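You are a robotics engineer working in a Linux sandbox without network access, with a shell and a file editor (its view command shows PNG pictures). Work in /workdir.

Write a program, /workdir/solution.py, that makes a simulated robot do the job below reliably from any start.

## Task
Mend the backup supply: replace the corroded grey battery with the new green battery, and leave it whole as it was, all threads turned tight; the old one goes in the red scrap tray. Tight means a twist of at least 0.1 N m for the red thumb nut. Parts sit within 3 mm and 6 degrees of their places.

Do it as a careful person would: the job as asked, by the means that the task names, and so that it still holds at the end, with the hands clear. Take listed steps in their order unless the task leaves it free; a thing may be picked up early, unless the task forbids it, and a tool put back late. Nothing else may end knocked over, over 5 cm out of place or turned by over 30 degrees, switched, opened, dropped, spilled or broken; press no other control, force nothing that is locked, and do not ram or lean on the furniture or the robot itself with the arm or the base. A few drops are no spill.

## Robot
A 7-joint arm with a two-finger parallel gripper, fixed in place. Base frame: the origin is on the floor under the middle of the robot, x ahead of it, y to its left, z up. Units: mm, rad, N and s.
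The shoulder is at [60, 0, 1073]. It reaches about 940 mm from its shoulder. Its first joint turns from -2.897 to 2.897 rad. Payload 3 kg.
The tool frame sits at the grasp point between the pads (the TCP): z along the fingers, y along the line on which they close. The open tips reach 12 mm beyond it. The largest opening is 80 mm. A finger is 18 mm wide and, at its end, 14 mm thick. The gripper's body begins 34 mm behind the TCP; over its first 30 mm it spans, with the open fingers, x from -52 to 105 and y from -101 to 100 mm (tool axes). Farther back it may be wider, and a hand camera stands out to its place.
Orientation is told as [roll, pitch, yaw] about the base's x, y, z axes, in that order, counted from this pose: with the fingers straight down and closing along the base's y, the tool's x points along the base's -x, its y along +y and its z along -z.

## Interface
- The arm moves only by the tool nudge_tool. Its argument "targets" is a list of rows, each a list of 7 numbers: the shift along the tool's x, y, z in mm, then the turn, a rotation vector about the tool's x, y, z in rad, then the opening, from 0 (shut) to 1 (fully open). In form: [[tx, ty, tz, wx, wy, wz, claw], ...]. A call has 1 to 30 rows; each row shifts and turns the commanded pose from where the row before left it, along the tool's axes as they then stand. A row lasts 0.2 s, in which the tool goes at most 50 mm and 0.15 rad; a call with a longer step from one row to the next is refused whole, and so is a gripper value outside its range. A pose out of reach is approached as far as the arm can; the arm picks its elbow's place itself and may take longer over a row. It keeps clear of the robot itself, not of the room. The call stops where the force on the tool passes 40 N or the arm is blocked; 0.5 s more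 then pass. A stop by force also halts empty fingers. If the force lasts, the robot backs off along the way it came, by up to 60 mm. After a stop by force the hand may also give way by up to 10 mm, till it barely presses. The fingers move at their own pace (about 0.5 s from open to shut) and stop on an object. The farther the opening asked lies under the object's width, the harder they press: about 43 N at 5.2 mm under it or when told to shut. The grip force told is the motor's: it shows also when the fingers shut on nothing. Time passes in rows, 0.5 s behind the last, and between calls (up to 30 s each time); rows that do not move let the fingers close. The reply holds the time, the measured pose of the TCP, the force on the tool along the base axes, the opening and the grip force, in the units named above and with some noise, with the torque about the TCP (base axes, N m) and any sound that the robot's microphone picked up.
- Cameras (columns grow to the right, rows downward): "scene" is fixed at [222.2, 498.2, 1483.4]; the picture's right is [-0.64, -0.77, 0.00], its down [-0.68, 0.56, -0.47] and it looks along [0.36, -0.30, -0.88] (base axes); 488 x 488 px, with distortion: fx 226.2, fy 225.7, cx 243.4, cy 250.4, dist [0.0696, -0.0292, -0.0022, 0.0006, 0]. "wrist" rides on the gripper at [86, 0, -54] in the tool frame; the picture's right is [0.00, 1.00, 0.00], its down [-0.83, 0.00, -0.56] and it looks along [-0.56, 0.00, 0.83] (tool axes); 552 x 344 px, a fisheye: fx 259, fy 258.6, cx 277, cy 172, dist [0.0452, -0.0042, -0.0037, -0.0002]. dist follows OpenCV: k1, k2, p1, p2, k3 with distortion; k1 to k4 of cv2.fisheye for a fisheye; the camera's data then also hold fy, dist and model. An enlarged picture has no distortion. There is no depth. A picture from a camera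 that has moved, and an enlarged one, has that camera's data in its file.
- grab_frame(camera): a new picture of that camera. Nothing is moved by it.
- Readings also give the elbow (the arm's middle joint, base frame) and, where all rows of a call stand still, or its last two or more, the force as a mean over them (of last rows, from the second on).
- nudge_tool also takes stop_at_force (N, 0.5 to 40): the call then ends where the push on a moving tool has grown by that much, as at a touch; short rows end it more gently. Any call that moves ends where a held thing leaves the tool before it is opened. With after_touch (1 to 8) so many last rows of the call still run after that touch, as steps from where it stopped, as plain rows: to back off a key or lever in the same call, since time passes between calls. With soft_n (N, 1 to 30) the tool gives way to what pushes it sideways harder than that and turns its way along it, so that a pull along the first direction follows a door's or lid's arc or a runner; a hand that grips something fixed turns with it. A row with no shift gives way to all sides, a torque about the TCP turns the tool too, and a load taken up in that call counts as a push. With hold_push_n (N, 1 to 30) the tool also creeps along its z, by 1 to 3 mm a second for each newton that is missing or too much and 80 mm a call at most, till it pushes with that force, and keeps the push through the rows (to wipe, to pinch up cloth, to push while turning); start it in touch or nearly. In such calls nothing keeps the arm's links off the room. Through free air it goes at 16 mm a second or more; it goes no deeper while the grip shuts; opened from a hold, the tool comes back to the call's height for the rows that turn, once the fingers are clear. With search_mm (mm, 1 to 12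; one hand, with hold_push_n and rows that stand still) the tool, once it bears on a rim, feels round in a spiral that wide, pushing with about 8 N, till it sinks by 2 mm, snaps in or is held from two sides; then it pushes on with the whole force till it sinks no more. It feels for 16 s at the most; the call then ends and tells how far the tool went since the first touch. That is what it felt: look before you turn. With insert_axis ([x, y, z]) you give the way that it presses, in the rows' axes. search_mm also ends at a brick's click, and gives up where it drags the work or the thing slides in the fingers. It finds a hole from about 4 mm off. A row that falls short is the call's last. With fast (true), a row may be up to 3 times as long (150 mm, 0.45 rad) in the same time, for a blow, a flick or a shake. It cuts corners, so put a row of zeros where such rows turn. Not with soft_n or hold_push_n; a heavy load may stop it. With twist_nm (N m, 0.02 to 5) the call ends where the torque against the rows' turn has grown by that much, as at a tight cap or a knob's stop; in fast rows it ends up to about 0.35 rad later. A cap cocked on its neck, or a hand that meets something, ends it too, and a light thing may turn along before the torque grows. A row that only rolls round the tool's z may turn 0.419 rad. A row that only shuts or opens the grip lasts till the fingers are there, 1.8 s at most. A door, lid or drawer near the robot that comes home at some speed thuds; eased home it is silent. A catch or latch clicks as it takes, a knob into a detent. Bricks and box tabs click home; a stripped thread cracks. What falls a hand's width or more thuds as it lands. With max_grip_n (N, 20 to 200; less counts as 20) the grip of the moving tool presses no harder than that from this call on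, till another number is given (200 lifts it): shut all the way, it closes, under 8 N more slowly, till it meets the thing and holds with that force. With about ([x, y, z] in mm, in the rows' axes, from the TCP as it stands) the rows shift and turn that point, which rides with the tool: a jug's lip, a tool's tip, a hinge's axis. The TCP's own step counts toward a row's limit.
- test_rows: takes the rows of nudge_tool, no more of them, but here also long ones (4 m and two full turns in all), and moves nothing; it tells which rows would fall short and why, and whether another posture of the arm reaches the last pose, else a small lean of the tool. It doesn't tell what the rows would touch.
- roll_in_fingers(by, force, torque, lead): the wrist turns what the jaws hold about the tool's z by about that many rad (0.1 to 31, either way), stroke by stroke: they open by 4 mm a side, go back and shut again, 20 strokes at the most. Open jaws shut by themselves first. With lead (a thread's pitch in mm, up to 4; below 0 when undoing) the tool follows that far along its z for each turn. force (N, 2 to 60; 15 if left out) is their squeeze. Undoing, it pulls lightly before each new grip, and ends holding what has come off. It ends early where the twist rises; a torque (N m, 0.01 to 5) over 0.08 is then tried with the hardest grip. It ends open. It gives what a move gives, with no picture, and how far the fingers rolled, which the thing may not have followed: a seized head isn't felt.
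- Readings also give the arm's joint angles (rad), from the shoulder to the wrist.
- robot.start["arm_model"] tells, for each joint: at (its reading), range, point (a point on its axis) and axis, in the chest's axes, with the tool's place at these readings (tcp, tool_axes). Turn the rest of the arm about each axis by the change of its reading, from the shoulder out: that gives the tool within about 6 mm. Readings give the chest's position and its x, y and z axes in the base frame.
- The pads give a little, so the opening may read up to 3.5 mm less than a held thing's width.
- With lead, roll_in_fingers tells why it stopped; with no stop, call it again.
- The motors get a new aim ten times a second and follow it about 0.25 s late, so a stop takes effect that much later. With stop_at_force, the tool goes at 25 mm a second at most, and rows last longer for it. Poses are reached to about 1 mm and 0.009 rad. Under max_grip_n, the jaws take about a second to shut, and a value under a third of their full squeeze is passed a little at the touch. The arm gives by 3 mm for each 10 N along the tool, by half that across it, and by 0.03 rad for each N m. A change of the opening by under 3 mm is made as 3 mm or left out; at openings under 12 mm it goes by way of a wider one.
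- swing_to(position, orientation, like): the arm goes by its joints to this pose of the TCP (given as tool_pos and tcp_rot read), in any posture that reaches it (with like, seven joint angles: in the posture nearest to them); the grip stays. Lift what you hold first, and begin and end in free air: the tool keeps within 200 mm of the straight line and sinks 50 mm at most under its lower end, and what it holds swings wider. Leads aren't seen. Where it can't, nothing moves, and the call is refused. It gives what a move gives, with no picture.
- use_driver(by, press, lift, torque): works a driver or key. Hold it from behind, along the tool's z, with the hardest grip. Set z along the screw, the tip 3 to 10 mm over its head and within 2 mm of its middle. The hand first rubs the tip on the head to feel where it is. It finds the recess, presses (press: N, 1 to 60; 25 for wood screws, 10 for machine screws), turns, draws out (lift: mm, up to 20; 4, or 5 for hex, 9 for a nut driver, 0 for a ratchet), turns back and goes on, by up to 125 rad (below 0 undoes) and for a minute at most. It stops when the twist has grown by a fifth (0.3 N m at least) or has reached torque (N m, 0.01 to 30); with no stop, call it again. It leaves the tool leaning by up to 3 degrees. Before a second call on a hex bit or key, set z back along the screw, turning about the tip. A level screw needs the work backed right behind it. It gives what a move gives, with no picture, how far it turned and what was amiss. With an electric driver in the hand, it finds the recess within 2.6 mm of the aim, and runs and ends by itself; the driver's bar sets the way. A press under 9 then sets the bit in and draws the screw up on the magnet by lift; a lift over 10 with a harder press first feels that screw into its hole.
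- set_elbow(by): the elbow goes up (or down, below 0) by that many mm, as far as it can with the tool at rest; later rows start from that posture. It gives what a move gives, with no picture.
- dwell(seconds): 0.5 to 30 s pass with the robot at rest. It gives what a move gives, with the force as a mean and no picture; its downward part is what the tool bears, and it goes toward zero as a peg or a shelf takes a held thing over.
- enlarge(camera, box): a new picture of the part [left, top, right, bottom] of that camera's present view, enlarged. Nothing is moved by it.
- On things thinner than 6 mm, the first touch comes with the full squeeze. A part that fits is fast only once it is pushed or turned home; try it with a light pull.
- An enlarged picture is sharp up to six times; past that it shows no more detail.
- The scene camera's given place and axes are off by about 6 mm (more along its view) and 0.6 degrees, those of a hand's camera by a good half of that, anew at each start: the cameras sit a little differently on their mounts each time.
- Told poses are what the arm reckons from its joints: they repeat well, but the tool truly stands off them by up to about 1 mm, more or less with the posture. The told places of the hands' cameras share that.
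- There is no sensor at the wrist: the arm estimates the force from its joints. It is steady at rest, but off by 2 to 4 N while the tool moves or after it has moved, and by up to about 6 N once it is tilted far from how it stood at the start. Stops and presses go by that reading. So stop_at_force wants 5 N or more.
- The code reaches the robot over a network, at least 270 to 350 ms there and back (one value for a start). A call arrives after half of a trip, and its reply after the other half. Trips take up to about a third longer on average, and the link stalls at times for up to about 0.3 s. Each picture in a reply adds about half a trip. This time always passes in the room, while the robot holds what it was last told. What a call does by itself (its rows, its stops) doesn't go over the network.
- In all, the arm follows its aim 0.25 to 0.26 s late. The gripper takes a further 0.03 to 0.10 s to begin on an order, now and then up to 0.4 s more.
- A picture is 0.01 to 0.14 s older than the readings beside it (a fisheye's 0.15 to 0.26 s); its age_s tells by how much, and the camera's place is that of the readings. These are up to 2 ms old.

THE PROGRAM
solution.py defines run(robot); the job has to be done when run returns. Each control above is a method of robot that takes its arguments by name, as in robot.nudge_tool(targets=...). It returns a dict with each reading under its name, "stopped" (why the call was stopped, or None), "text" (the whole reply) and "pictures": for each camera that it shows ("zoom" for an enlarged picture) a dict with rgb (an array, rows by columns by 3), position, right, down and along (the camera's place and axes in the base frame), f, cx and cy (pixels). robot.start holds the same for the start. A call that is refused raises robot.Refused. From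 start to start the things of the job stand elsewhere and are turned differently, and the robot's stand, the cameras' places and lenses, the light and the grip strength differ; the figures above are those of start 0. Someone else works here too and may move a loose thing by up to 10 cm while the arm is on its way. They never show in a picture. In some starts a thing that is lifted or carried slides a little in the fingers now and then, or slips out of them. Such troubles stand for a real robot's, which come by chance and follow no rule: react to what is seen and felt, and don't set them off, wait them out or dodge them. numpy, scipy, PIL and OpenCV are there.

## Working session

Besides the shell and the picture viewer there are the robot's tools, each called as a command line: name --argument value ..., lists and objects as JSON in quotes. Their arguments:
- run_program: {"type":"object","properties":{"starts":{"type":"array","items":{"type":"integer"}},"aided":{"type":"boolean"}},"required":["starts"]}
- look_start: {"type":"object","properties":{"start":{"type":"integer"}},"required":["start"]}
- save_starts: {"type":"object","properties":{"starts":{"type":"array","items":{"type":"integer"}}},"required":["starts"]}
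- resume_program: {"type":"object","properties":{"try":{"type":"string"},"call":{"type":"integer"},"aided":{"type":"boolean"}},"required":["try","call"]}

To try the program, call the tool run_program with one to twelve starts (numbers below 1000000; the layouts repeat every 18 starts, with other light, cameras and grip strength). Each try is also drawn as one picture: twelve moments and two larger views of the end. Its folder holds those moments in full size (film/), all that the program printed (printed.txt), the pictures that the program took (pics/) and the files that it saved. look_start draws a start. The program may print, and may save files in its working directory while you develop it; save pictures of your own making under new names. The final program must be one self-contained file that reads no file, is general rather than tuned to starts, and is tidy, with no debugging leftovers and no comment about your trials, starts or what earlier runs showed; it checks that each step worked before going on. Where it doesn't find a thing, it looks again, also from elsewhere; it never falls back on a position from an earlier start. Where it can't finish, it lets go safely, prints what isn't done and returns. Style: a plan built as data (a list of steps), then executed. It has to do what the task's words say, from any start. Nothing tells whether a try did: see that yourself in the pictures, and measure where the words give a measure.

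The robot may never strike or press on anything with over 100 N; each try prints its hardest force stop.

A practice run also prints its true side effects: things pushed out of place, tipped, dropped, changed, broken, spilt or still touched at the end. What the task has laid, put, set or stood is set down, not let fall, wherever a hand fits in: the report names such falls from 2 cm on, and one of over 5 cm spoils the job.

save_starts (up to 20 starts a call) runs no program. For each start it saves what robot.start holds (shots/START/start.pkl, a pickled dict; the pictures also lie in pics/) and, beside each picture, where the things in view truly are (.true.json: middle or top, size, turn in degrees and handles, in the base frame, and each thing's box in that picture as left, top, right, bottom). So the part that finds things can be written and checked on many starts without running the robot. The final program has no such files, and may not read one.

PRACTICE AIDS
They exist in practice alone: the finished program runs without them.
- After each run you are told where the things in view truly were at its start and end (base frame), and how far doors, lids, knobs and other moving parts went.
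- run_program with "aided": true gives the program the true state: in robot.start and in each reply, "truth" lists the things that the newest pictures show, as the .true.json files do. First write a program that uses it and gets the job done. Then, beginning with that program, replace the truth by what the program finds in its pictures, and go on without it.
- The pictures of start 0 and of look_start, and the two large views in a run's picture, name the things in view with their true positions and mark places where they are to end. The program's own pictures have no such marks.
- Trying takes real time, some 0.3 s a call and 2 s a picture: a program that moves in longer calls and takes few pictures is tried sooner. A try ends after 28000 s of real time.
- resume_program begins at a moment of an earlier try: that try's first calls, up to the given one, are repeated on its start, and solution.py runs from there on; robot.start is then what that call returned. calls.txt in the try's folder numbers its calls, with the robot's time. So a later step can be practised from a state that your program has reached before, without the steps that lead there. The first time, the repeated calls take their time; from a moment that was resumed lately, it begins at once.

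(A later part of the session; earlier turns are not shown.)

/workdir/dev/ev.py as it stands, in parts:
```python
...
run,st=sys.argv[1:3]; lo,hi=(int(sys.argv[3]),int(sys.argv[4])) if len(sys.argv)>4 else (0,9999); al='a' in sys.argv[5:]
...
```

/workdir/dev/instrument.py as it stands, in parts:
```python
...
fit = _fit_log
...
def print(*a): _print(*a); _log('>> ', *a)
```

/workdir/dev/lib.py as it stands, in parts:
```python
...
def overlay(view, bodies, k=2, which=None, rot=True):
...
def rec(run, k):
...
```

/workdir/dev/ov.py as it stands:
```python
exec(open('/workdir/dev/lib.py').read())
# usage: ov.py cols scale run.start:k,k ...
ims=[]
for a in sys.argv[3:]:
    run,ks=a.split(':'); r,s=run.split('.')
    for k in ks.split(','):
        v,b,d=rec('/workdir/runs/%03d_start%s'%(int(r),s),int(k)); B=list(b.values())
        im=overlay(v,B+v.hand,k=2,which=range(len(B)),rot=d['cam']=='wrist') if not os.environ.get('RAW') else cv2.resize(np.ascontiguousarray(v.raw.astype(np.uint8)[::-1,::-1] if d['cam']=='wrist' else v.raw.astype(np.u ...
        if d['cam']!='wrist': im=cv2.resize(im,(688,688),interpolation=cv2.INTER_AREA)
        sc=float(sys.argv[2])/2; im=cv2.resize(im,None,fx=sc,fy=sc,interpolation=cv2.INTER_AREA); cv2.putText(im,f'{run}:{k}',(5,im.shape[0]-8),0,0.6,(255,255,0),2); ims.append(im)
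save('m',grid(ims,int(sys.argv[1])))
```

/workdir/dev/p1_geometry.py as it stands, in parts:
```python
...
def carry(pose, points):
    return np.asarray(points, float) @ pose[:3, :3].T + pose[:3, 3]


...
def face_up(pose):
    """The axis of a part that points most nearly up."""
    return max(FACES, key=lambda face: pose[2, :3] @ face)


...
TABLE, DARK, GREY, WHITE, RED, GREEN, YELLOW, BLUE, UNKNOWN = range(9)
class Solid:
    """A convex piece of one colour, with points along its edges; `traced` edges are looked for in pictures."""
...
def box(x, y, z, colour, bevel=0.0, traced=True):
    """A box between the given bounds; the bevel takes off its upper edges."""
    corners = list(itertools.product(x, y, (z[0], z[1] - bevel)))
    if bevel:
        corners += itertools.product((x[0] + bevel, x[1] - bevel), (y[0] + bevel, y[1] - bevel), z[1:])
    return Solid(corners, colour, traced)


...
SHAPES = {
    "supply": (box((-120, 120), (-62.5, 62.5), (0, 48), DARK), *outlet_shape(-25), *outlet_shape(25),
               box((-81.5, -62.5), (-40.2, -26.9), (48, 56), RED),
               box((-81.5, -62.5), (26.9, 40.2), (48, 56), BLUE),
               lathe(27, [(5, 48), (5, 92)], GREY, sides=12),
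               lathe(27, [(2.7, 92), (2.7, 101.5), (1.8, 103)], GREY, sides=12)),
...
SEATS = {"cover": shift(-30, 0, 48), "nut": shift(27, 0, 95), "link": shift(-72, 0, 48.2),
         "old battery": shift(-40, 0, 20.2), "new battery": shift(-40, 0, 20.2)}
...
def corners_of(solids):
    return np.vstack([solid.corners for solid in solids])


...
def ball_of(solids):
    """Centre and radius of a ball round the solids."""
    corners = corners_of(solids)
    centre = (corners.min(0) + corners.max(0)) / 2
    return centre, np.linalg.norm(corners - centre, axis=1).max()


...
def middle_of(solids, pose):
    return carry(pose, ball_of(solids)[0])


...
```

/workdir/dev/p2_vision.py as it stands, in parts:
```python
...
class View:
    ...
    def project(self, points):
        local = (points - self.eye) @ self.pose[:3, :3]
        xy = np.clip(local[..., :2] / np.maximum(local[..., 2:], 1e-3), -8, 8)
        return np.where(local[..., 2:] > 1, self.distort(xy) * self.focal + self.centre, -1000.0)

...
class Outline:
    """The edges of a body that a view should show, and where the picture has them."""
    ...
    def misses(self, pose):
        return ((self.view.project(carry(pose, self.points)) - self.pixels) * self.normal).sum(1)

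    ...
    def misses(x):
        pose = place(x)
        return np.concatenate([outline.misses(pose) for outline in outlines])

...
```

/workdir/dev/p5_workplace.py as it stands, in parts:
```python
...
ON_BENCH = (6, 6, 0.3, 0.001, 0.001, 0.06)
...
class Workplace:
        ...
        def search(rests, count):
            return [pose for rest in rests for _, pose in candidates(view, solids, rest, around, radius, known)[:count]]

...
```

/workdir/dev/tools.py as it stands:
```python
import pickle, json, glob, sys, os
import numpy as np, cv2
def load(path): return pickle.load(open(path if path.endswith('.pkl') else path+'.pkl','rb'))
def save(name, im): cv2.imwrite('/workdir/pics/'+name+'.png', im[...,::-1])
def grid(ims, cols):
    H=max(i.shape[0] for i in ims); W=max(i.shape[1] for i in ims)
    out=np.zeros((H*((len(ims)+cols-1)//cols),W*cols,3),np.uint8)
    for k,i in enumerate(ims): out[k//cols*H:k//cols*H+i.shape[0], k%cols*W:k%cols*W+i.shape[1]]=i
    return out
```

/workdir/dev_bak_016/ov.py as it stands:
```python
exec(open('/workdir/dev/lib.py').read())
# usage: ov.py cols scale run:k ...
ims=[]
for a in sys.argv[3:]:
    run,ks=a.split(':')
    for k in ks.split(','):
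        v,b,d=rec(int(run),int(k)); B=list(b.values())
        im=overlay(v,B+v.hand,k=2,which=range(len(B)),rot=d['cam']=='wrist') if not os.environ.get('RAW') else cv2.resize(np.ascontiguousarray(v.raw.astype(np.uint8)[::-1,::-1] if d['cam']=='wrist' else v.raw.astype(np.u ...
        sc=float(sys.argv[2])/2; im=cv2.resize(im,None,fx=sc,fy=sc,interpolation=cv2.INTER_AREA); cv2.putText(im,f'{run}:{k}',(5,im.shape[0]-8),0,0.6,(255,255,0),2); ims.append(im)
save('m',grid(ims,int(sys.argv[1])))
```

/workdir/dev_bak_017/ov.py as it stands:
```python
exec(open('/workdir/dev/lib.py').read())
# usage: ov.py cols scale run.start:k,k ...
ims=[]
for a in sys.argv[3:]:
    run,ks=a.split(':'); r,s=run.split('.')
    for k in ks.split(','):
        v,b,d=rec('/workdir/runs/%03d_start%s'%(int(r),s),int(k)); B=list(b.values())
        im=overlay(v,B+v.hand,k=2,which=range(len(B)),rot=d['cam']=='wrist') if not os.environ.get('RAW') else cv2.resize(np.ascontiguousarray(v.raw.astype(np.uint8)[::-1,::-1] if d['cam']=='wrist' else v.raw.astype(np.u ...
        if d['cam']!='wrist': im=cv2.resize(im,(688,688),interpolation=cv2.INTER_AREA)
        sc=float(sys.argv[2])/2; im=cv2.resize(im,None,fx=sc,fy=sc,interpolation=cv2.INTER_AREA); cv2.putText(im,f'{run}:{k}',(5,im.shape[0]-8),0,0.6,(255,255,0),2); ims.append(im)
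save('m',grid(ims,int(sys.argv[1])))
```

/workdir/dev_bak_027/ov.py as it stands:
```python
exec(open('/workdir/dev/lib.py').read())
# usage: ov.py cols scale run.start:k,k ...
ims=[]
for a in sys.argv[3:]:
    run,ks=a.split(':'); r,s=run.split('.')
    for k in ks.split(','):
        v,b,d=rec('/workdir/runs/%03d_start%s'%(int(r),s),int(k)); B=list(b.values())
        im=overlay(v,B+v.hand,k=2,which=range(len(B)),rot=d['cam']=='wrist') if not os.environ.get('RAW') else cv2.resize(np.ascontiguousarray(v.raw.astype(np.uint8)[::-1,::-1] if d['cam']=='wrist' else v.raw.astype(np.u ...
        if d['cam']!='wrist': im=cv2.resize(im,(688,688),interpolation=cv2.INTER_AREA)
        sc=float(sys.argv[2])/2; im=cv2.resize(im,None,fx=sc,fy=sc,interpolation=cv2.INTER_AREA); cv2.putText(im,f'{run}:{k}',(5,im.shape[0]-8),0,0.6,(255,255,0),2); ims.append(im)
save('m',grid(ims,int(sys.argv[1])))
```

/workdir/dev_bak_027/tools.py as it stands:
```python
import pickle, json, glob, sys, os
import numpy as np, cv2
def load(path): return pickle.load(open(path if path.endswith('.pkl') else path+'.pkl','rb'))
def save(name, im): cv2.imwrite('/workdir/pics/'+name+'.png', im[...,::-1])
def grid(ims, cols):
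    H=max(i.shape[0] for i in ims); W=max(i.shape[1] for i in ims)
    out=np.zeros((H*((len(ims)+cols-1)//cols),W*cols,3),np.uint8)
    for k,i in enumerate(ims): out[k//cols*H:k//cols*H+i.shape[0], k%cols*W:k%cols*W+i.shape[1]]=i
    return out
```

```bash
cd /workdir && python3 dev/ev.py 28 39 | sed -n '/DROP old/,/DROP new/p' | cut -c1-150 | head -22; python3 dev/ev.py 28 39 240 252 a | cut -c1-190; echo; python3 dev/ev.py 28 38 | sed -n '/== put the new/,/== plug/p' | cut -c1-170
```

```text
>>  DROP old battery at [527.1 -194.6 882.1|1.3 11.5 -156.8] in supply [29.1 95.9 142.0|1.2 11.4 -59.7]
>>  Tried to put the old battery in the scrap tray, but the part has slipped out of the fingers.
   #149 p30 old battery 12.0 q 0.58 [635.4 -114.0 792.5|180.0 -0.0 -155.2] 
    spot old battery False [532.2 -206.7 740.0|-0.0 -0.0 -164.3] (19.4s)
   #151 p31 old battery 12.0 q 0.46 [248.5 -157.4 792.6|-180.0 0.0 89.8] 
    spot old battery False [532.2 -206.7 740.0|-0.0 -0.0 -164.3] (16.9s)
   #154 p32 old battery 12.0 q 0.61 [263.5 -65.6 761.6|90.0 -0.0 -88.8] 
    spot old battery False [532.2 -206.7 740.0|-0.0 -0.0 -164.3] (16.7s)
   #157 p33 old battery 4.0 q 0.77 [636.9 -114.8 792.4|180.0 -0.0 -154.9] 
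    spot old battery True [636.9 -114.9 792.3|180.0 -0.0 -155.0] (16.6s)
== put the old battery in the scrap tray (call 157, t 564.1)
    grasp old battery [3.5 0.0 9.4|180.0 12.0 180.0] w43 posture [479.96   0.44   0.27  -0.25] (0.1s)
   #160 p34 old battery 12.0 q 0.68 [635.8 -113.8 792.0|180.0 0.0 24.5] 
    spot old battery True [635.8 -113.8 792.0|-180.0 -0.0 -155.5] (19.2s)
   #162 p35 old battery 4.0 q 0.58 [636.1 -113.5 790.7|-179.9 0.3 -155.5] 
    spot old battery True [636.1 -113.5 790.7|-179.9 0.3 -155.5] (21.4s)
    parking old battery [706.8 202.8 788.5|120.0 -90.0 0.0] room 108 (2.5s)
    #170 p36 held old battery seen True sups 32/78/78/71 tool in part [4.5 -0.8 10.8|180.0 11.5 179.5] err 0.0 -0.7 -0.7 yaw -41.8 tilt 90
   #174 nudge {saf: 6.0 n: 12 o: 0} -> [713.5 193.4 793.1] [0.047 1.368 2.143] F[-2.8 1.3 -5.3] w43.0 TOUCH
    landed 0.09 over
   #178 p37 old battery 4.0 q 0.69 [707.6 200.6 788.4|144.8 -90.0 -24.6] err -0.1 -2.1 0.4 yaw 35.4 tilt 90
    grasp old battery [10.0 0.0 39.8|0.0 -36.0 180.0] w43 posture [687.45   0.78   1.53   1.58] (0.0s)
   #240 nudge {n: 25 o: 0} -> [598.5 59.7 884.4] [0.002 0.195 2.221] F[-2.4 -0.9 0.1] w0.0
   #241 nudge {n: 1 o: 63} -> [598.5 59.6 884.4] [0.0 0.195 2.22] F[-2.4 -1.0 0.0] w62.7  
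   #242 p50 new battery 4.0 q 0.93 [607.1 48.6 739.9|-0.0 -0.0 -53.0] err -0.9 -0.5 0.2 yaw 0.0 tilt 0
   #243 nudge {saf: 8.0 n: 15 o: 63} -> [603.4 53.5 812.4] [0.002 0.195 2.221] F[-1.0 0.6 0.6] w62.7
   #244 p51 new battery 4.0 q 0.98 [607.0 48.6 740.1|-0.0 -0.0 -52.9] err -1.0 -0.4 0.4 yaw 0.1 tilt 0
   #245 nudge {saf: 8.0 n: 9 o: 63} -> [607.1 47.6 785.9] [0.003 0.201 2.22] F[-1.2 -1.6 -1.7] w62.7
   #246 nudge {n: 1 o: 63} -> [606.6 48.4 786.1] [0.002 0.201 2.22] F[-2.0 -1.1 -0.9] w62.7
   #247 nudge {n: 1 o: 0} -> [606.7 48.6 786.3] [0.002 0.201 2.22] F[-2.2 -0.2 -0.3] w43.4 stopped in row 1: the force on the tool passed its limit at 40 N (the readings are
   #248 nudge {n: 12 o: 0} -> [607.0 47.8 801.9] [0.003 0.201 2.22] F[-0.5 1.9 -7.3] w43.2  {stops so far: 1 the hardest at 40 N}
   #249 nudge {n: 9 o: 0} -> [606.8 48.5 918.2] [0.003 0.199 2.22] F[-0.4 -0.7 -6.6] w43.2  {stops so far: 1 the hardest at 40 N}
   #250 nudge {n: 10 o: 0} -> [440.8 -113.8 918.4] [-0.006 0.203 1.445] F[-1.6 -0.2 -6.6] w43.2  {stops so far: 1 the hardest at 40 N}
    #251 p52 held new battery seen True sups 55/91 tool in part [0.2 0.7 46.0|0.1 11.3 -178.7] err -0.8 0.4 0.6 yaw -0.4 tilt 0
   #251 p52 supply 4.0 q 0.92 [435.9 -154.2 740.0|0.0 -0.0 -97.3] err -0.1 -0.2 0.5 yaw -0.3 tilt 0
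   #252 nudge {saf: 8.0 n: 15 o: 0} -> [441.3 -115.2 848.3] [0.0 0.197 1.461] F[-0.1 -0.2 -7.0] w43.2  {stops so far: 1 the hardest at 40 N}

== put the new battery in (call 112, t 386.9)
    grasp new battery [1.8 0.0 42.9|-8.0 -6.0 180.0] w43 posture [715.5    0.12   0.99  -0.81] (0.2s)
   #116 p23 new battery 4.0 q 0.99 [458.9 721.7 740.1|0.0 0.0 -32.1] err -1.1 0.6 0.4 yaw -0.1 tilt 0
   #118 p24 new battery 4.0 q 0.99 [459.0 721.8 740.5|0.0 0.0 -32.1] err -1.0 0.7 0.8 yaw -0.1 tilt 0
    parking new battery [320.0 640.0 740.0|0.0 0.0 30.0] room 103 (0.8s)
>>  DROP new battery at [347.9 655.6 872.6|-0.8 -0.4 17.8] in supply [-260.9 100.9 131.9|-0.9 -0.4 51.0]
   #127 nudge {n: 12 o: 59} -> [328.4 645.6 914.4] [-0.136 -0.094 -2.68] F[0.6 -0.5 -0.7] w58.9  {heard: thud}
>>  Tried to put the new battery in, but the part has slipped out of the fingers.
   #132 p25 new battery 12.0 q 0.91 [374.7 657.6 740.0|-0.0 0.0 -2.9] err -0.3 0.5 0.3 yaw 0.1 tilt 0
== put the new battery in (call 132, t 431.8)
    grasp new battery [0.0 0.0 46.0|0.0 17.2 180.0] w43 posture [630.24  -0.43   0.7   -0.82] (0.1s)
   #135 p26 new battery 4.0 q 1.00 [374.2 657.7 740.2|0.0 0.0 -2.8] err -0.8 0.6 0.5 yaw 0.2 tilt 0
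   #137 p27 new battery 4.0 q 0.93 [374.1 657.8 740.4|0.0 0.0 -2.8] err -0.9 0.7 0.7 yaw 0.2 tilt 0
    #144 p28 held new battery seen True sups 89 tool in part [0.1 -0.4 46.4|0.0 17.2 -179.8] err -0.7 0.9 0.9 yaw -0.3 tilt 1
   #144 p28 supply 4.0 q 0.87 [511.8 430.4 739.9|0.0 0.0 -33.3] err -0.2 2.4 0.4 yaw -0.3 tilt 0
    #146 p29 held new battery seen True sups 93 tool in part [0.6 0.3 46.6|0.1 17.2 -179.6] err -0.3 0.9 0.3 yaw -0.5 tilt 1
   #146 p29 supply 4.0 q 0.82 [511.1 428.7 740.0|0.0 0.0 -33.2] err -0.9 0.7 0.5 yaw -0.2 tilt 0
   #151 nudge {saf: 7.0 n: 28 o: 0} -> [478.6 450.1 831.0] [0.002 0.298 2.567] F[-0.1 0.5 -5.6] w43.0 TOUCH
    landed 24.16 over
   #152 nudge {hold_push_n: 9 search_mm: 4 insert_axis: [-0.29360894391665354 -0.0019118499623779345 0.9559237066219605] n: 5 o: 0} -> [476.6 449.5 807.0] [0.007 0.296 2.
   #153 nudge {hold_push_n: 2 soft_n: 3 n: 5 o: 0} -> [476.8 449.5 807.0] [0.005 0.296 2.583] F[0.0 1.2 -4.8] w43.0  
   #157 p30 supply 4.0 q 0.83 [510.1 428.5 740.4|-0.1 0.0 -32.7] err -0.8 1.5 0.9 yaw -0.7 tilt 0
    in seat [-0.3 0.1 -0.1|-0.1 0.3 0.2] sup 83
== plug the link in (call 157, t 489.2)
```

```bash
cd /workdir && python3 dev/ev.py 28 40 | sed -n '/DROP old/,/== put the new/p' | cut -c1-150 | head -70
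```

```text
>>  DROP old battery at [473.3 376.9 872.8|-0.6 0.7 -48.3] in supply [-16.3 16.4 132.7|-0.6 0.7 6.1]
>>  Tried to put the old battery in the scrap tray, but the part has slipped out of the fingers.
   #127 p26 old battery 4.0 q 0.49 [665.6 618.8 761.6|90.0 0.0 -123.6] err 209.7 254.3 -50.5 yaw -46.6 tilt 60
    spot old battery False [516.2 363.3 788.1|0.0 -0.0 -38.2] (38.1s)
   #129 p27 old battery 4.0 q 0.84 [417.5 399.4 762.3|-56.3 3.0 97.4] err -38.3 18.4 -35.1 yaw 174.4 tilt 60
    spot old battery True [417.5 399.4 762.3|-56.3 3.0 97.4] (37.5s)
== put the old battery in the scrap tray (call 129, t 461.3)
>>  Tried to put the old battery in the scrap tray, but the fingers cannot get at the old battery.
   #131 p28 old battery 4.0 q 0.78 [388.8 369.6 821.7|-111.8 1.4 -69.6] err -22.3 -0.6 0.0 yaw 7.4 tilt 60
== put the old battery in the scrap tray (call 131, t 496.0)
    grasp old battery [-1.3 -11.9 26.0|-90.0 -0.0 174.0] w52 posture [515.98   0.1    1.01  -0.44] (0.0s)
   #134 p29 old battery 4.0 q 0.75 [456.6 383.2 798.4|-60.4 9.0 103.2] err -0.1 1.0 -0.8 yaw -179.8 tilt 60
    spot old battery True [456.6 383.2 798.4|-60.4 9.0 103.2] (22.1s)
    grasp old battery [-1.3 -11.9 26.0|82.0 -0.0 -6.0] w52 posture [526.95   0.17   0.99  -0.32] (0.1s)
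   #137 p30 old battery 4.0 q 0.82 [456.7 383.2 798.8|-60.4 8.6 102.8] err 0.0 1.1 -0.3 yaw 179.8 tilt 60
   #139 p31 old battery 4.0 q 0.72 [454.1 386.0 795.3|-61.0 6.2 101.0] err -2.7 3.9 -4.0 yaw 178.0 tilt 60
    grasp old battery [-0.0 -12.0 26.0|82.0 0.0 -0.0] w52 posture [531.58   0.13   1.01  -0.28] (0.1s)
   #144 p32 old battery 4.0 q 0.80 [457.0 383.2 798.7|-60.7 8.9 103.0] err 0.3 1.0 -0.5 yaw -180.0 tilt 60
    grasp old battery [-1.3 -11.9 26.0|90.0 -0.0 -6.0] w52 posture [552.47   0.22   1.16  -0.36] (0.1s)
   #147 p33 old battery 4.0 q 0.81 [456.4 384.0 797.3|-61.1 8.3 102.5] err -0.4 1.8 -2.1 yaw 179.5 tilt 60
   #149 p34 old battery 12.0 q 0.71 [449.7 384.8 791.7|-60.5 9.5 104.2] err -7.0 2.3 -7.5 yaw -178.8 tilt 60
    spot old battery True [456.5 383.3 798.1|-61.5 7.8 101.6] (18.5s)
    parking old battery [146.9 582.8 761.5|-90.0 0.0 -150.0] room 130 (7.3s)
    #158 p35 held old battery seen True sups 35/75/74/76 tool in part [0.6 -11.0 25.1|89.8 0.3 -6.8] err 0.8 -0.4 -0.1 yaw -179.7 tilt 88
   #161 nudge {saf: 6.0 n: 13 o: 0} -> [159.3 561.0 772.1] [-0.004 -0.121 -2.623] F[1.7 -0.1 -5.7] w52.3 TOUCH
    landed -0.37 over
   #165 p36 old battery 4.0 q 0.84 [147.2 584.0 761.7|-90.0 -0.0 -150.2] err 1.3 0.1 0.8 yaw 179.8 tilt 90
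    grasp old battery [-6.0 -10.4 26.0|90.0 -0.0 -30.0] w52 posture [574.61   0.4    1.07  -1.86] (0.0s)
   #170 p37 old battery 4.0 q 0.88 [147.3 584.0 761.5|-90.0 0.0 -150.0] err 1.5 0.3 0.5 yaw -180.0 tilt 90
   #172 p38 old battery 4.0 q 0.69 [147.5 583.3 761.1|-90.0 -0.0 -149.4] err 1.8 -0.4 0.1 yaw -179.4 tilt 90
   #179 nudge {n: 9 o: 0} -> [165.7 563.6 900.1] [-0.003 -0.52 -2.611] F[1.2 -0.1 -1.1] w0.0 stopped in row 9: the held thing left the tool; the comma
>>  Tried to put the old battery in the scrap tray, but the part has slipped out of the fingers.
   #183 p39 old battery 4.0 q 0.74 [136.6 595.3 761.5|-90.0 0.0 -147.9] err 1.6 -0.9 0.5 yaw -179.9 tilt 90
== put the old battery in the scrap tray (call 183, t 642.5)
    grasp old battery [-4.9 -11.0 26.0|90.0 -0.0 -24.0] w52 posture [567.45   0.35   0.96  -1.83] (0.0s)
   #187 p40 old battery 4.0 q 0.87 [136.7 595.8 761.6|-90.0 0.0 -148.3] err 1.5 -0.5 0.6 yaw 179.7 tilt 90
   #189 p41 old battery 4.0 q 0.71 [137.0 595.4 761.1|-90.0 -0.0 -147.9] err 2.0 -0.9 0.1 yaw -179.9 tilt 90
    parking old battery [153.1 537.2 788.5|-120.0 90.0 0.0] room 112 (3.4s)
    #196 p42 held old battery seen True sups 23/75/75/76 tool in part [-6.1 -9.9 25.2|90.1 -0.2 -24.3] err 0.3 1.9 0.3 yaw 157.8 tilt 90
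   #201 nudge {saf: 6.0 n: 12 o: 0} -> [149.0 563.6 794.8] [0.004 1.15 0.525] F[0.8 2.0 -4.9] w52.0 TOUCH
    landed 0.19 over
   #205 p43 old battery 4.0 q 0.80 [153.6 536.7 788.5|4.2 90.0 124.3] err 0.4 1.4 0.5 yaw 162.3 tilt 90
    grasp old battery [-10.0 -0.0 39.8|0.0 -36.0 -0.0] w43 posture [663.84  -0.4    1.73   0.4 ] (0.0s)
   #209 p44 old battery 4.0 q 0.69 [153.0 536.8 788.5|-125.9 90.0 -5.7] err -0.2 1.5 0.5 yaw 32.3 tilt 90
   #211 p45 old battery 4.0 q 0.73 [127.2 581.1 787.9|-20.9 90.0 -80.8] err 0.3 0.3 -0.0 yaw -42.8 tilt 90
    spot old battery True [127.2 581.1 788.0|-33.5 90.0 -93.4] (9.1s)
    grasp old battery [-17.0 0.0 26.0|-180.0 90.0 0.0] w43 posture [480.34  -0.     0.49   0.12] (0.0s)
   #216 p46 old battery 12.0 q 0.91 [152.6 536.5 788.6|175.1 90.0 -64.9] err -0.5 1.3 0.5 yaw -26.9 tilt 90
    grasp old battery [-10.0 -0.0 39.8|0.0 -36.0 -0.0] w43 posture [664.08  -0.4    1.74   0.41] (0.0s)
   #219 p47 old battery 4.0 q 0.67 [153.1 536.9 788.5|148.3 90.0 -91.4] err -0.1 1.6 0.5 yaw -53.4 tilt 90
    spot old battery True [153.1 536.9 788.5|148.3 90.0 -91.4] (11.0s)
   #221 p48 old battery 12.0 q 0.66 [127.5 581.0 788.2|-10.6 90.0 -70.6] err 0.6 0.2 0.2 yaw -32.6 tilt 90
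    spot old battery True [127.5 581.0 788.2|-10.6 90.0 -70.6] (9.9s)
    grasp old battery [-17.0 0.0 26.0|-180.0 90.0 0.0] w43 posture [480.22  -0.     0.49   0.12] (0.0s)
   #226 p49 old battery 12.0 q 0.93 [152.9 536.5 788.5|178.4 90.0 -61.4] err -0.3 1.2 0.5 yaw -23.4 tilt 90
    grasp old battery [-10.0 -0.0 39.8|0.0 -36.0 -0.0] w43 posture [663.75  -0.4    1.73   0.4 ] (0.0s)
   #229 p50 old battery 4.0 q 0.63 [153.1 536.9 788.4|163.0 90.0 -76.7] err -0.2 1.7 0.4 yaw -38.7 tilt 90
    spot old battery True [153.1 536.9 788.4|163.0 90.0 -76.7] (11.8s)
   #231 p51 old battery 12.0 q 0.68 [127.1 581.0 788.1|-108.3 90.0 -168.2] err 0.2 0.2 0.1 yaw -130.2 tilt 90
    spot old battery True [127.1 581.0 788.1|-108.3 90.0 -168.2] (9.7s)
>>  Tried to put the old battery in the scrap tray, but the fingers do not get round the old battery.
   #236 p52 old battery 12.0 q 0.87 [153.0 536.2 788.5|144.2 90.0 -95.8] err -0.1 1.0 0.5 yaw -57.8 tilt 90
== put the old battery in the scrap tray (call 236, t 814.2)
    grasp old battery [-10.0 -0.0 39.8|0.0 -36.0 -0.0] w43 posture [663.75  -0.4    1.73   0.41] (0.0s)
   #240 p53 old battery 4.0 q 0.68 [153.1 536.8 788.5|132.7 90.0 -107.2] err -0.1 1.5 0.5 yaw -69.2 tilt 90
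    spot old battery True [153.1 536.8 788.5|132.7 90.0 -107.2] (13.5s)
   #242 p54 old battery 12.0 q 0.64 [126.9 581.1 788.2|-22.4 90.0 -82.3] err 0.1 0.3 0.2 yaw -44.3 tilt 90
    spot old battery True [152.7 536.7 788.2|175.3 90.0 -64.5] (11.1s)
    #252 p55 held old battery seen True sups 53/97 tool in part [-10.5 0.2 40.3|-0.2 -35.3 0.1] err 0.3 0.5 1.3 yaw 179.5 tilt 0
   #252 p55 tray 4.0 q 0.98 [750.7 283.8 739.8|0.0 0.0 135.0] err 0.7 0.8 0.1 yaw -180.0 tilt 0
```

```bash
cd /workdir && python3 dev/ov.py 3 1 28.40:26,29,31,37,38,45,46,47 28.39:30,34,35 28.38:28
```

```text
(no output)
```

View /workdir/pics/m.png

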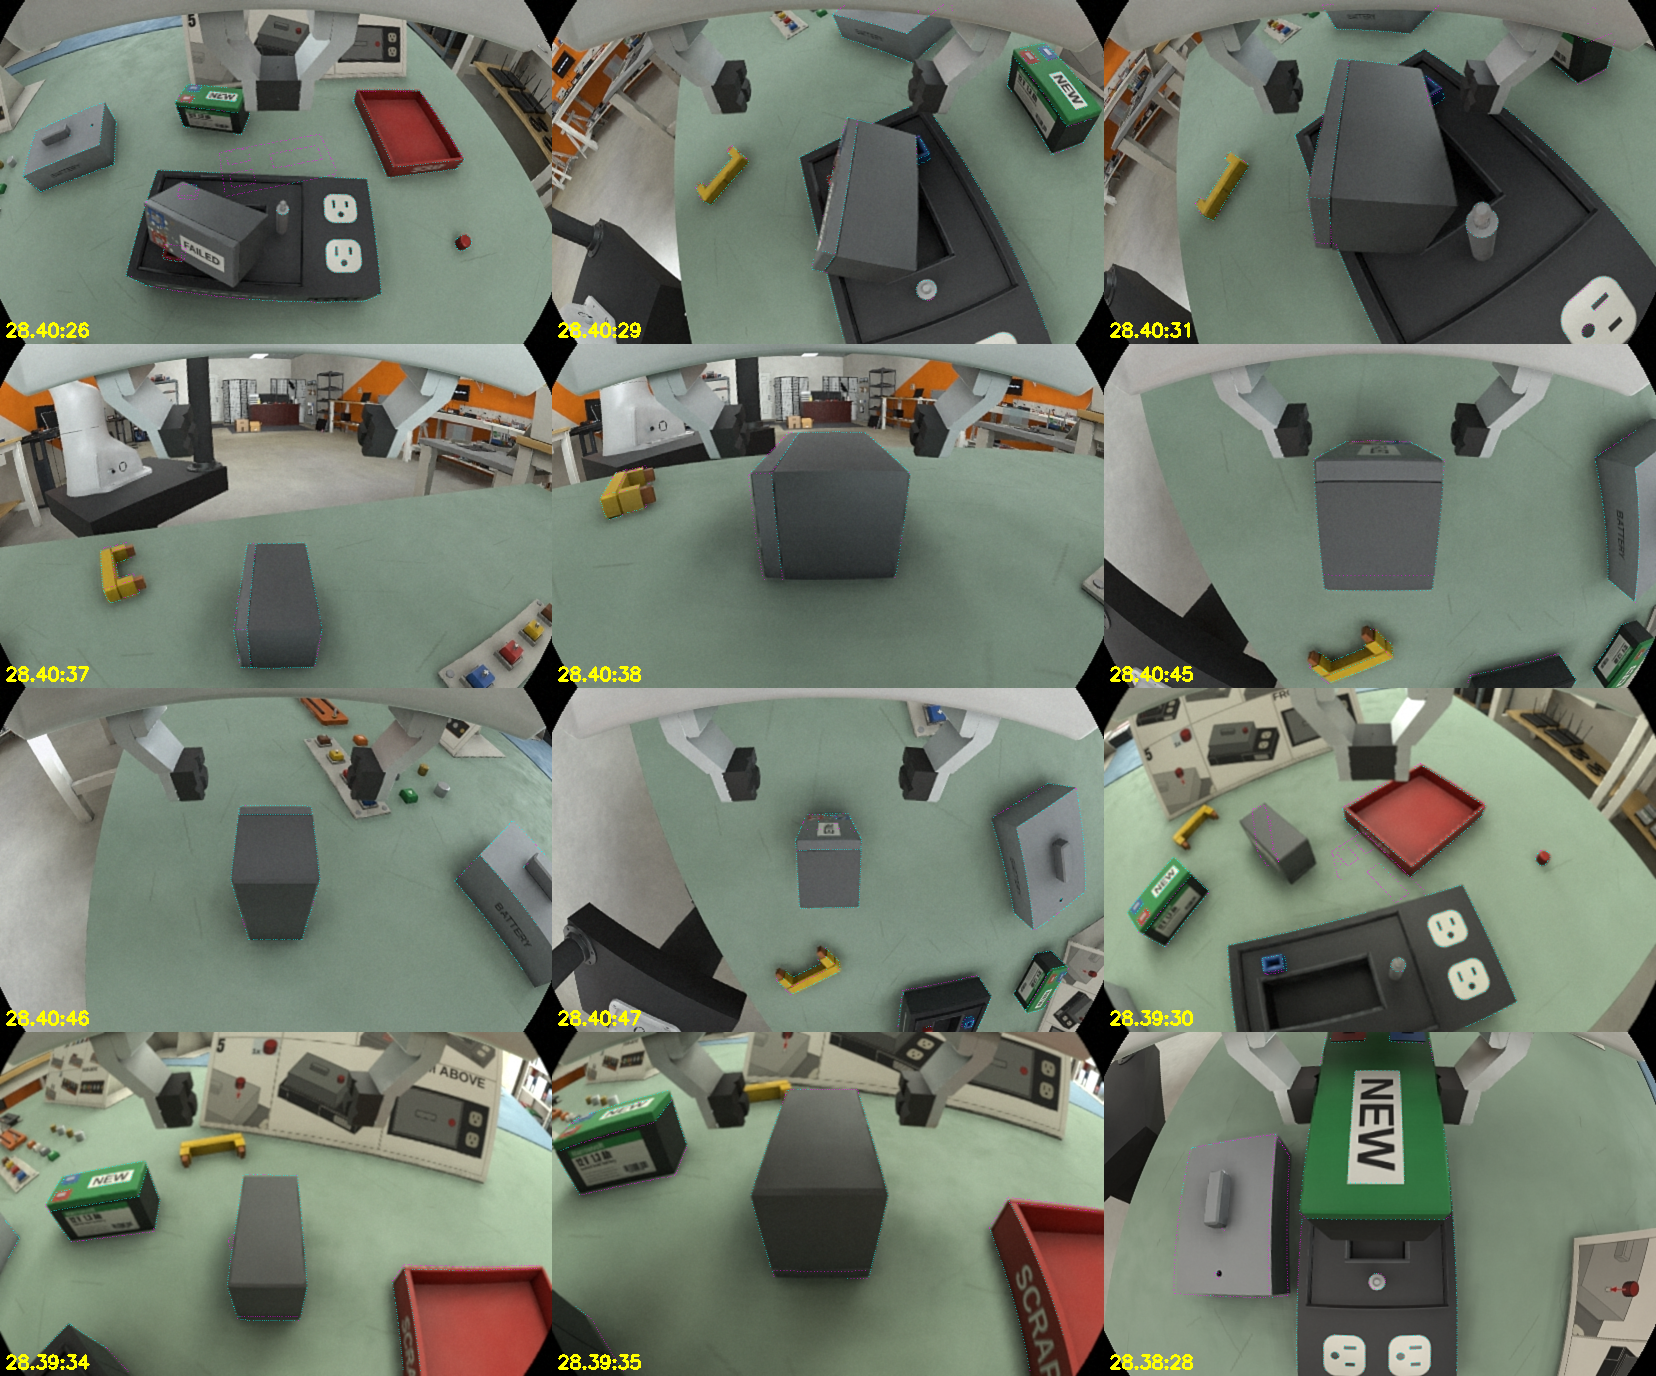

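```bash
cd /workdir && python3 dev/ev.py 28 40 | sed -n '/DROP nut.*261/,$p' | cut -c1-150 | head -32; cat > dev/zm.py <<'E'
"""zm.py name cols run.start:pic,pic ...: crops round a part, plain and with its outline"""
exec(open('/workdir/dev/lib.py').read())
import sys
name,cols=sys.argv[1],int(sys.argv[2]); ims=[]; H=1600//cols//2
for a in sys.argv[3:]:
    rs,ks=a.split(':'); r,s=rs.split('.')
    for k in map(int,ks.split(',')):
        v,b,d=rec(f'runs/{int(r):03d}_start{s}',k)
        if name not in b: b[name]=(SHAPES[name],b['supply'][1]@SEATS[name])
        m=middle_of(*b[name]); c=v.project(m[None])[0]; R=1.25*ball_of(b[name][0])[1]*v.focal[0]/np.linalg.norm(v.eye-m); K=int(np.clip(round(H/R),1,14))
        pair=[overlay(v,[],k=K,rot=False),overlay(v,[b[name]]+[x for n,x in b.items() if n!=name]+v.hand,k=K,which=[0],rot=False)]
        x,y=(c*K).astype(int)+H
        im=np.ascontiguousarray(np.hstack([np.pad(p,((H,H),(H,H),(0,0)))[y-H:y+H,x-H:x+H][::-1,::-1] for p in pair[int(os.environ.get('ONE',0)):]]))
        cv2.putText(im,f'{rs}:{k}',(3,14),0,0.5,(255,255,0),1); ims.append(im)
n=cols if os.environ.get('ONE') else cols//2
ims+=[ims[0]*0]*(-len(ims)%n)
cv2.imwrite('pics/m.png',np.vstack([np.hstack(ims[i:i+n]) for i in range(0,len(ims),n)])[:,:,::-1])
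E
sed -i '2a import os' dev/zm.py; python3 dev/zm.py link 4 28.37:35,36,39,40,42,43
```

```text
>>  DROP nut at [618.5 139.9 823.6|0.1 -0.5 -54.3] in supply [261.6 -4.0 83.6|0.1 -0.5 0.1]
>>  Tried to turn the thumb nut on tight, but the part has slipped out of the fingers.
   #546 p114 nut 4.0 q 0.77 [617.9 154.4 740.0|0.0 0.0 -54.5] err -0.1 0.4 -1.5 yaw -61.5 tilt 90
== turn the thumb nut on tight (call 546, t 1591.2)
    grasp nut [0.0 0.0 15.0|0.0 0.0 90.0] w18 posture [503.28   0.     0.43   0.44] (0.1s)
   #549 p115 nut 12.0 q 0.89 [625.3 156.1 749.0|90.0 0.0 -80.4] err -0.1 0.9 -0.0 yaw -87.4 tilt 90
    spot nut True [625.3 156.1 749.0|90.0 0.0 -80.4] (4.2s)
    grasp nut [-0.0 7.5 6.7|180.0 84.0 -90.0] w18 posture [523.76   0.02   0.6    0.87] (0.4s)
   #553 p116 nut 12.0 q 0.93 [618.9 147.3 749.0|90.0 0.0 -171.1] err -0.3 0.7 -0.0 yaw -178.1 tilt 90
    grasp nut [-0.9 9.0 7.5|90.0 -0.0 -174.0] w15 posture [523.39   0.02   0.6    0.88] (0.1s)
   #558 p117 nut 4.0 q 0.94 [619.2 147.2 749.0|90.0 0.0 -171.4] err 0.0 0.6 -0.0 yaw -178.4 tilt 90
   #560 p118 nut 4.0 q 1.00 [619.1 147.0 749.0|90.0 0.0 -172.5] err 0.1 0.4 -0.0 yaw -179.5 tilt 90
    parking nut [676.2 53.5 749.0|90.0 0.0 150.0] room 121 (4.5s)
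    #571 p119 held nut seen True sups 92 tool in part [-1.3 8.7 7.4|90.0 -0.0 -173.9] err 0.5 -0.8 -0.8 yaw -179.7 tilt 90
   #575 nudge {saf: 6.0 n: 12 o: 0} -> [681.3 59.0 756.9] [-0.005 0.105 -0.529] F[2.3 0.7 0.6] w14.6 TOUCH
    landed -0.82 over
   #579 p120 nut 4.0 q 1.00 [676.5 53.9 749.0|90.0 -0.0 149.8] err 0.3 0.3 -0.0 yaw 179.8 tilt 90
    grasp nut [-0.0 6.1 11.9|0.0 -54.0 -90.0] w18 posture [637.9   -0.46   1.25   0.23] (0.1s)
   #582 p121 nut 4.0 q 1.00 [676.6 54.4 749.0|90.0 -0.0 149.5] err 0.4 0.9 -0.0 yaw 179.5 tilt 90
   #584 p122 nut 4.0 q 0.76 [676.4 54.4 748.9|90.0 0.0 150.2] err 0.1 0.9 -0.1 yaw -179.8 tilt 90
    parking nut [696.9 58.2 743.9|28.6 -0.0 120.0] room 126 (7.4s)
    #591 p123 held nut seen True sups 25/94 tool in part [-0.1 7.4 12.6|0.0 -52.9 -90.0] err 0.4 0.2 -0.1 yaw 170.3 tilt 29
   #594 nudge {saf: 6.0 n: 12 o: 0} -> [696.5 58.0 758.5] [0.002 -0.424 0.52] F[1.4 0.0 0.4] w17.0 TOUCH
    landed 0.01 over
   #598 p124 nut 4.0 q 1.00 [693.8 56.3 740.0|0.0 -0.0 -54.3] err 0.8 0.3 0.5 yaw -4.3 tilt 0
    grasp nut [0.0 0.0 15.0|0.0 0.0 -150.0] w18 posture [559.43  -0.     0.55  -1.84] (0.1s)
   #602 p125 nut 4.0 q 1.00 [694.2 56.7 740.0|-0.0 0.0 -54.5] err 1.2 0.7 0.5 yaw -4.5 tilt 0
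   #604 p126 nut 4.0 q 1.00 [694.0 56.4 740.0|0.0 0.0 -54.4] err 1.0 0.4 0.5 yaw -4.4 tilt 0
    #614 p127 held nut seen True sups 88 tool in part [0.0 -0.2 15.6|0.0 0.2 -150.0] err 0.4 -0.4 0.4 yaw -4.9 tilt 1
   #614 p127 supply 4.0 q 1.00 [469.3 354.5 740.2|-0.0 -0.0 -54.4] err 0.3 0.5 0.7 yaw 0.6 tilt 0
    #616 p128 held nut seen True sups 97 tool in part [0.2 -0.2 15.5|0.0 0.2 -150.0] err 1.2 -0.1 -0.5 yaw -5.4 tilt 1
   #616 p128 supply 4.0 q 1.00 [469.3 354.3 740.2|-0.0 -0.0 -54.4] err 0.3 0.3 0.7 yaw 0.6 tilt 0
```

View /workdir/pics/m.png

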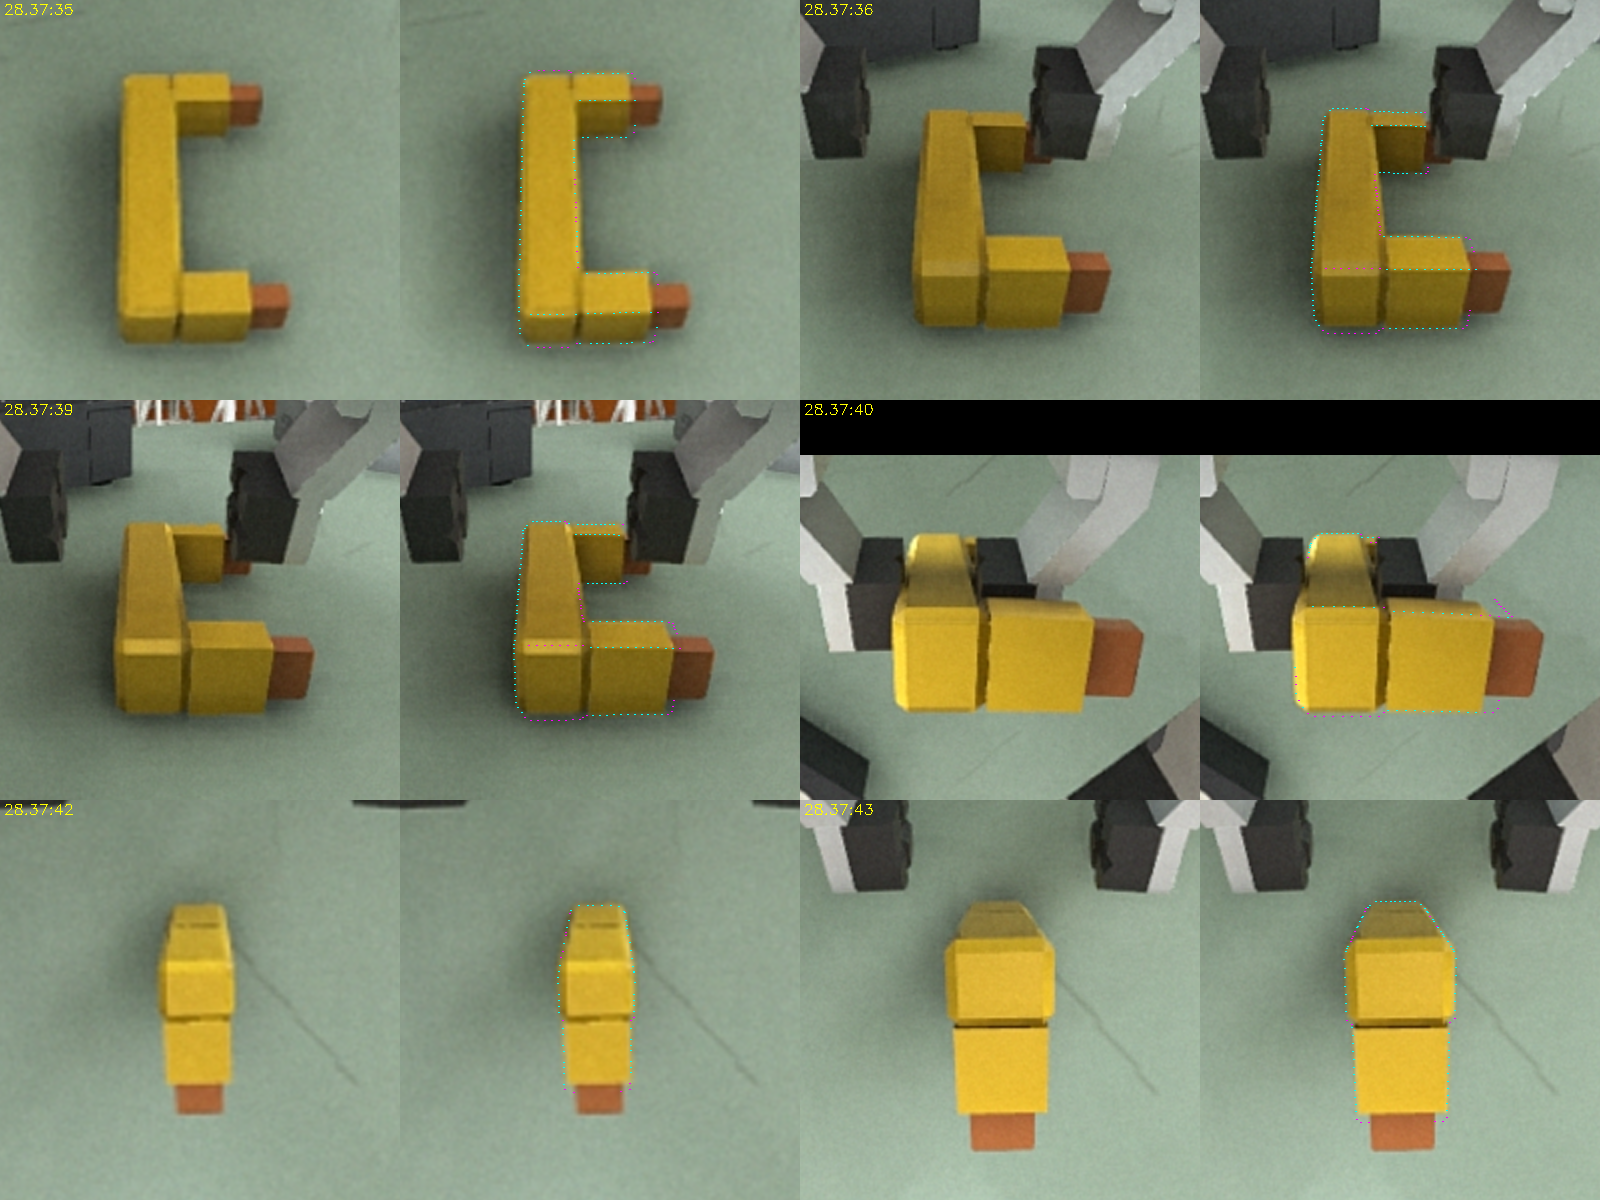

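```bash
cd /workdir && cat > /tmp/lk.py <<'E'
exec(open('/workdir/dev/lib.py').read())
V=[]
for r in sorted(glob.glob('runs/028*')):
    for f in sorted(glob.glob(r+'/v*.pkl')):
        d=load(f[:-4]); a,b0=d['after'],d['before']
        if d['cam']=='wrist' and 'link' in a['loose'] and 'link' in b0['loose'] and not np.allclose(a['loose']['link'],b0['loose']['link']):
            v,b,d=rec(r,int(f[-7:-4])); P=b['link'][1]
            if np.linalg.norm(v.eye-P[:3,3])<230 and carry(P,corners_of(SHAPES['link']))[:,2].min()<742: V.append((v,P,[x for n,x in b.items() if n!='link']+v.hand))
V=V[::max(1,len(V)//36)]; print(len(V),collections.Counter(face_up(p) for _,p,_ in V))
def cham(h,c,z): return Solid([(sx*(h[0]-c*(k!=0)),sy*(h[1]-c*(k!=1)),z+sz*(h[2]-c*(k!=2))) for sx in(1,-1) for sy in(1,-1) for sz in(1,-1) for k in range(3)],YELLOW)
def shape(p):
    c,zl,lw,l0,l1,pw,p0,p1,zb=p
    return (cham((9,40,(41-zb)/2),c,(41+zb)/2),)+tuple(s for k in(1,-1) for s in (box((-lw,lw),(k*l0,k*l1),(zl,zb+1),YELLOW),box((-pw,pw),(k*p0,k*p1),(0,zl),RED)))
def score(S):
    t=[]
    for v,P,o in V:
        p,s=fit(v,S,P,o,ON_BENCH,1.5); ol=Outline(v,S,p,o); ol.search(p,0); t.append((np.mean(ol.found*np.exp(-ol.misses(p)**2)) if len(ol.points) else 0,s))
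    return np.mean(t,0)
print('old',score(SHAPES['link']))
p=np.array([1.8,9.5,8.2,28.6,39.4,6,31,37,27.]); b=score(shape(p)); print(b)
for st in (0.6,0.3):
    for i in range(len(p)):
        for sg in (1,-1):
            imp=False
            while True:
                q=p.copy(); q[i]+=sg*st; s=score(shape(q))
                if s[0]>b[0]+0.001: p,b,imp=q,s,True
                else: break
            if imp: break
    print(p.round(2),b,flush=True)
E
timeout 550 python3 /tmp/lk.py; python3 dev/zm.py nut 6 28.40:114,115,116,117,118,119,120,121,122,123,124,125
```

```text
37 Counter({(-1, 0, 0): 16, (0, 0, 1): 13, (0, 1, 0): 5, (0, -1, 0): 2, (0, 0, -1): 1})
old [0.76151239 0.81984724]
[0.84681112 0.92448522]
[ 1.8  9.5  8.2 28.6 39.4  6.  31.  37.  25.8] [0.88162883 0.96286083]
[ 2.1  9.8  8.2 28.6 39.4  6.  31.  36.7 25.8] [0.89967225 0.96721839]
```

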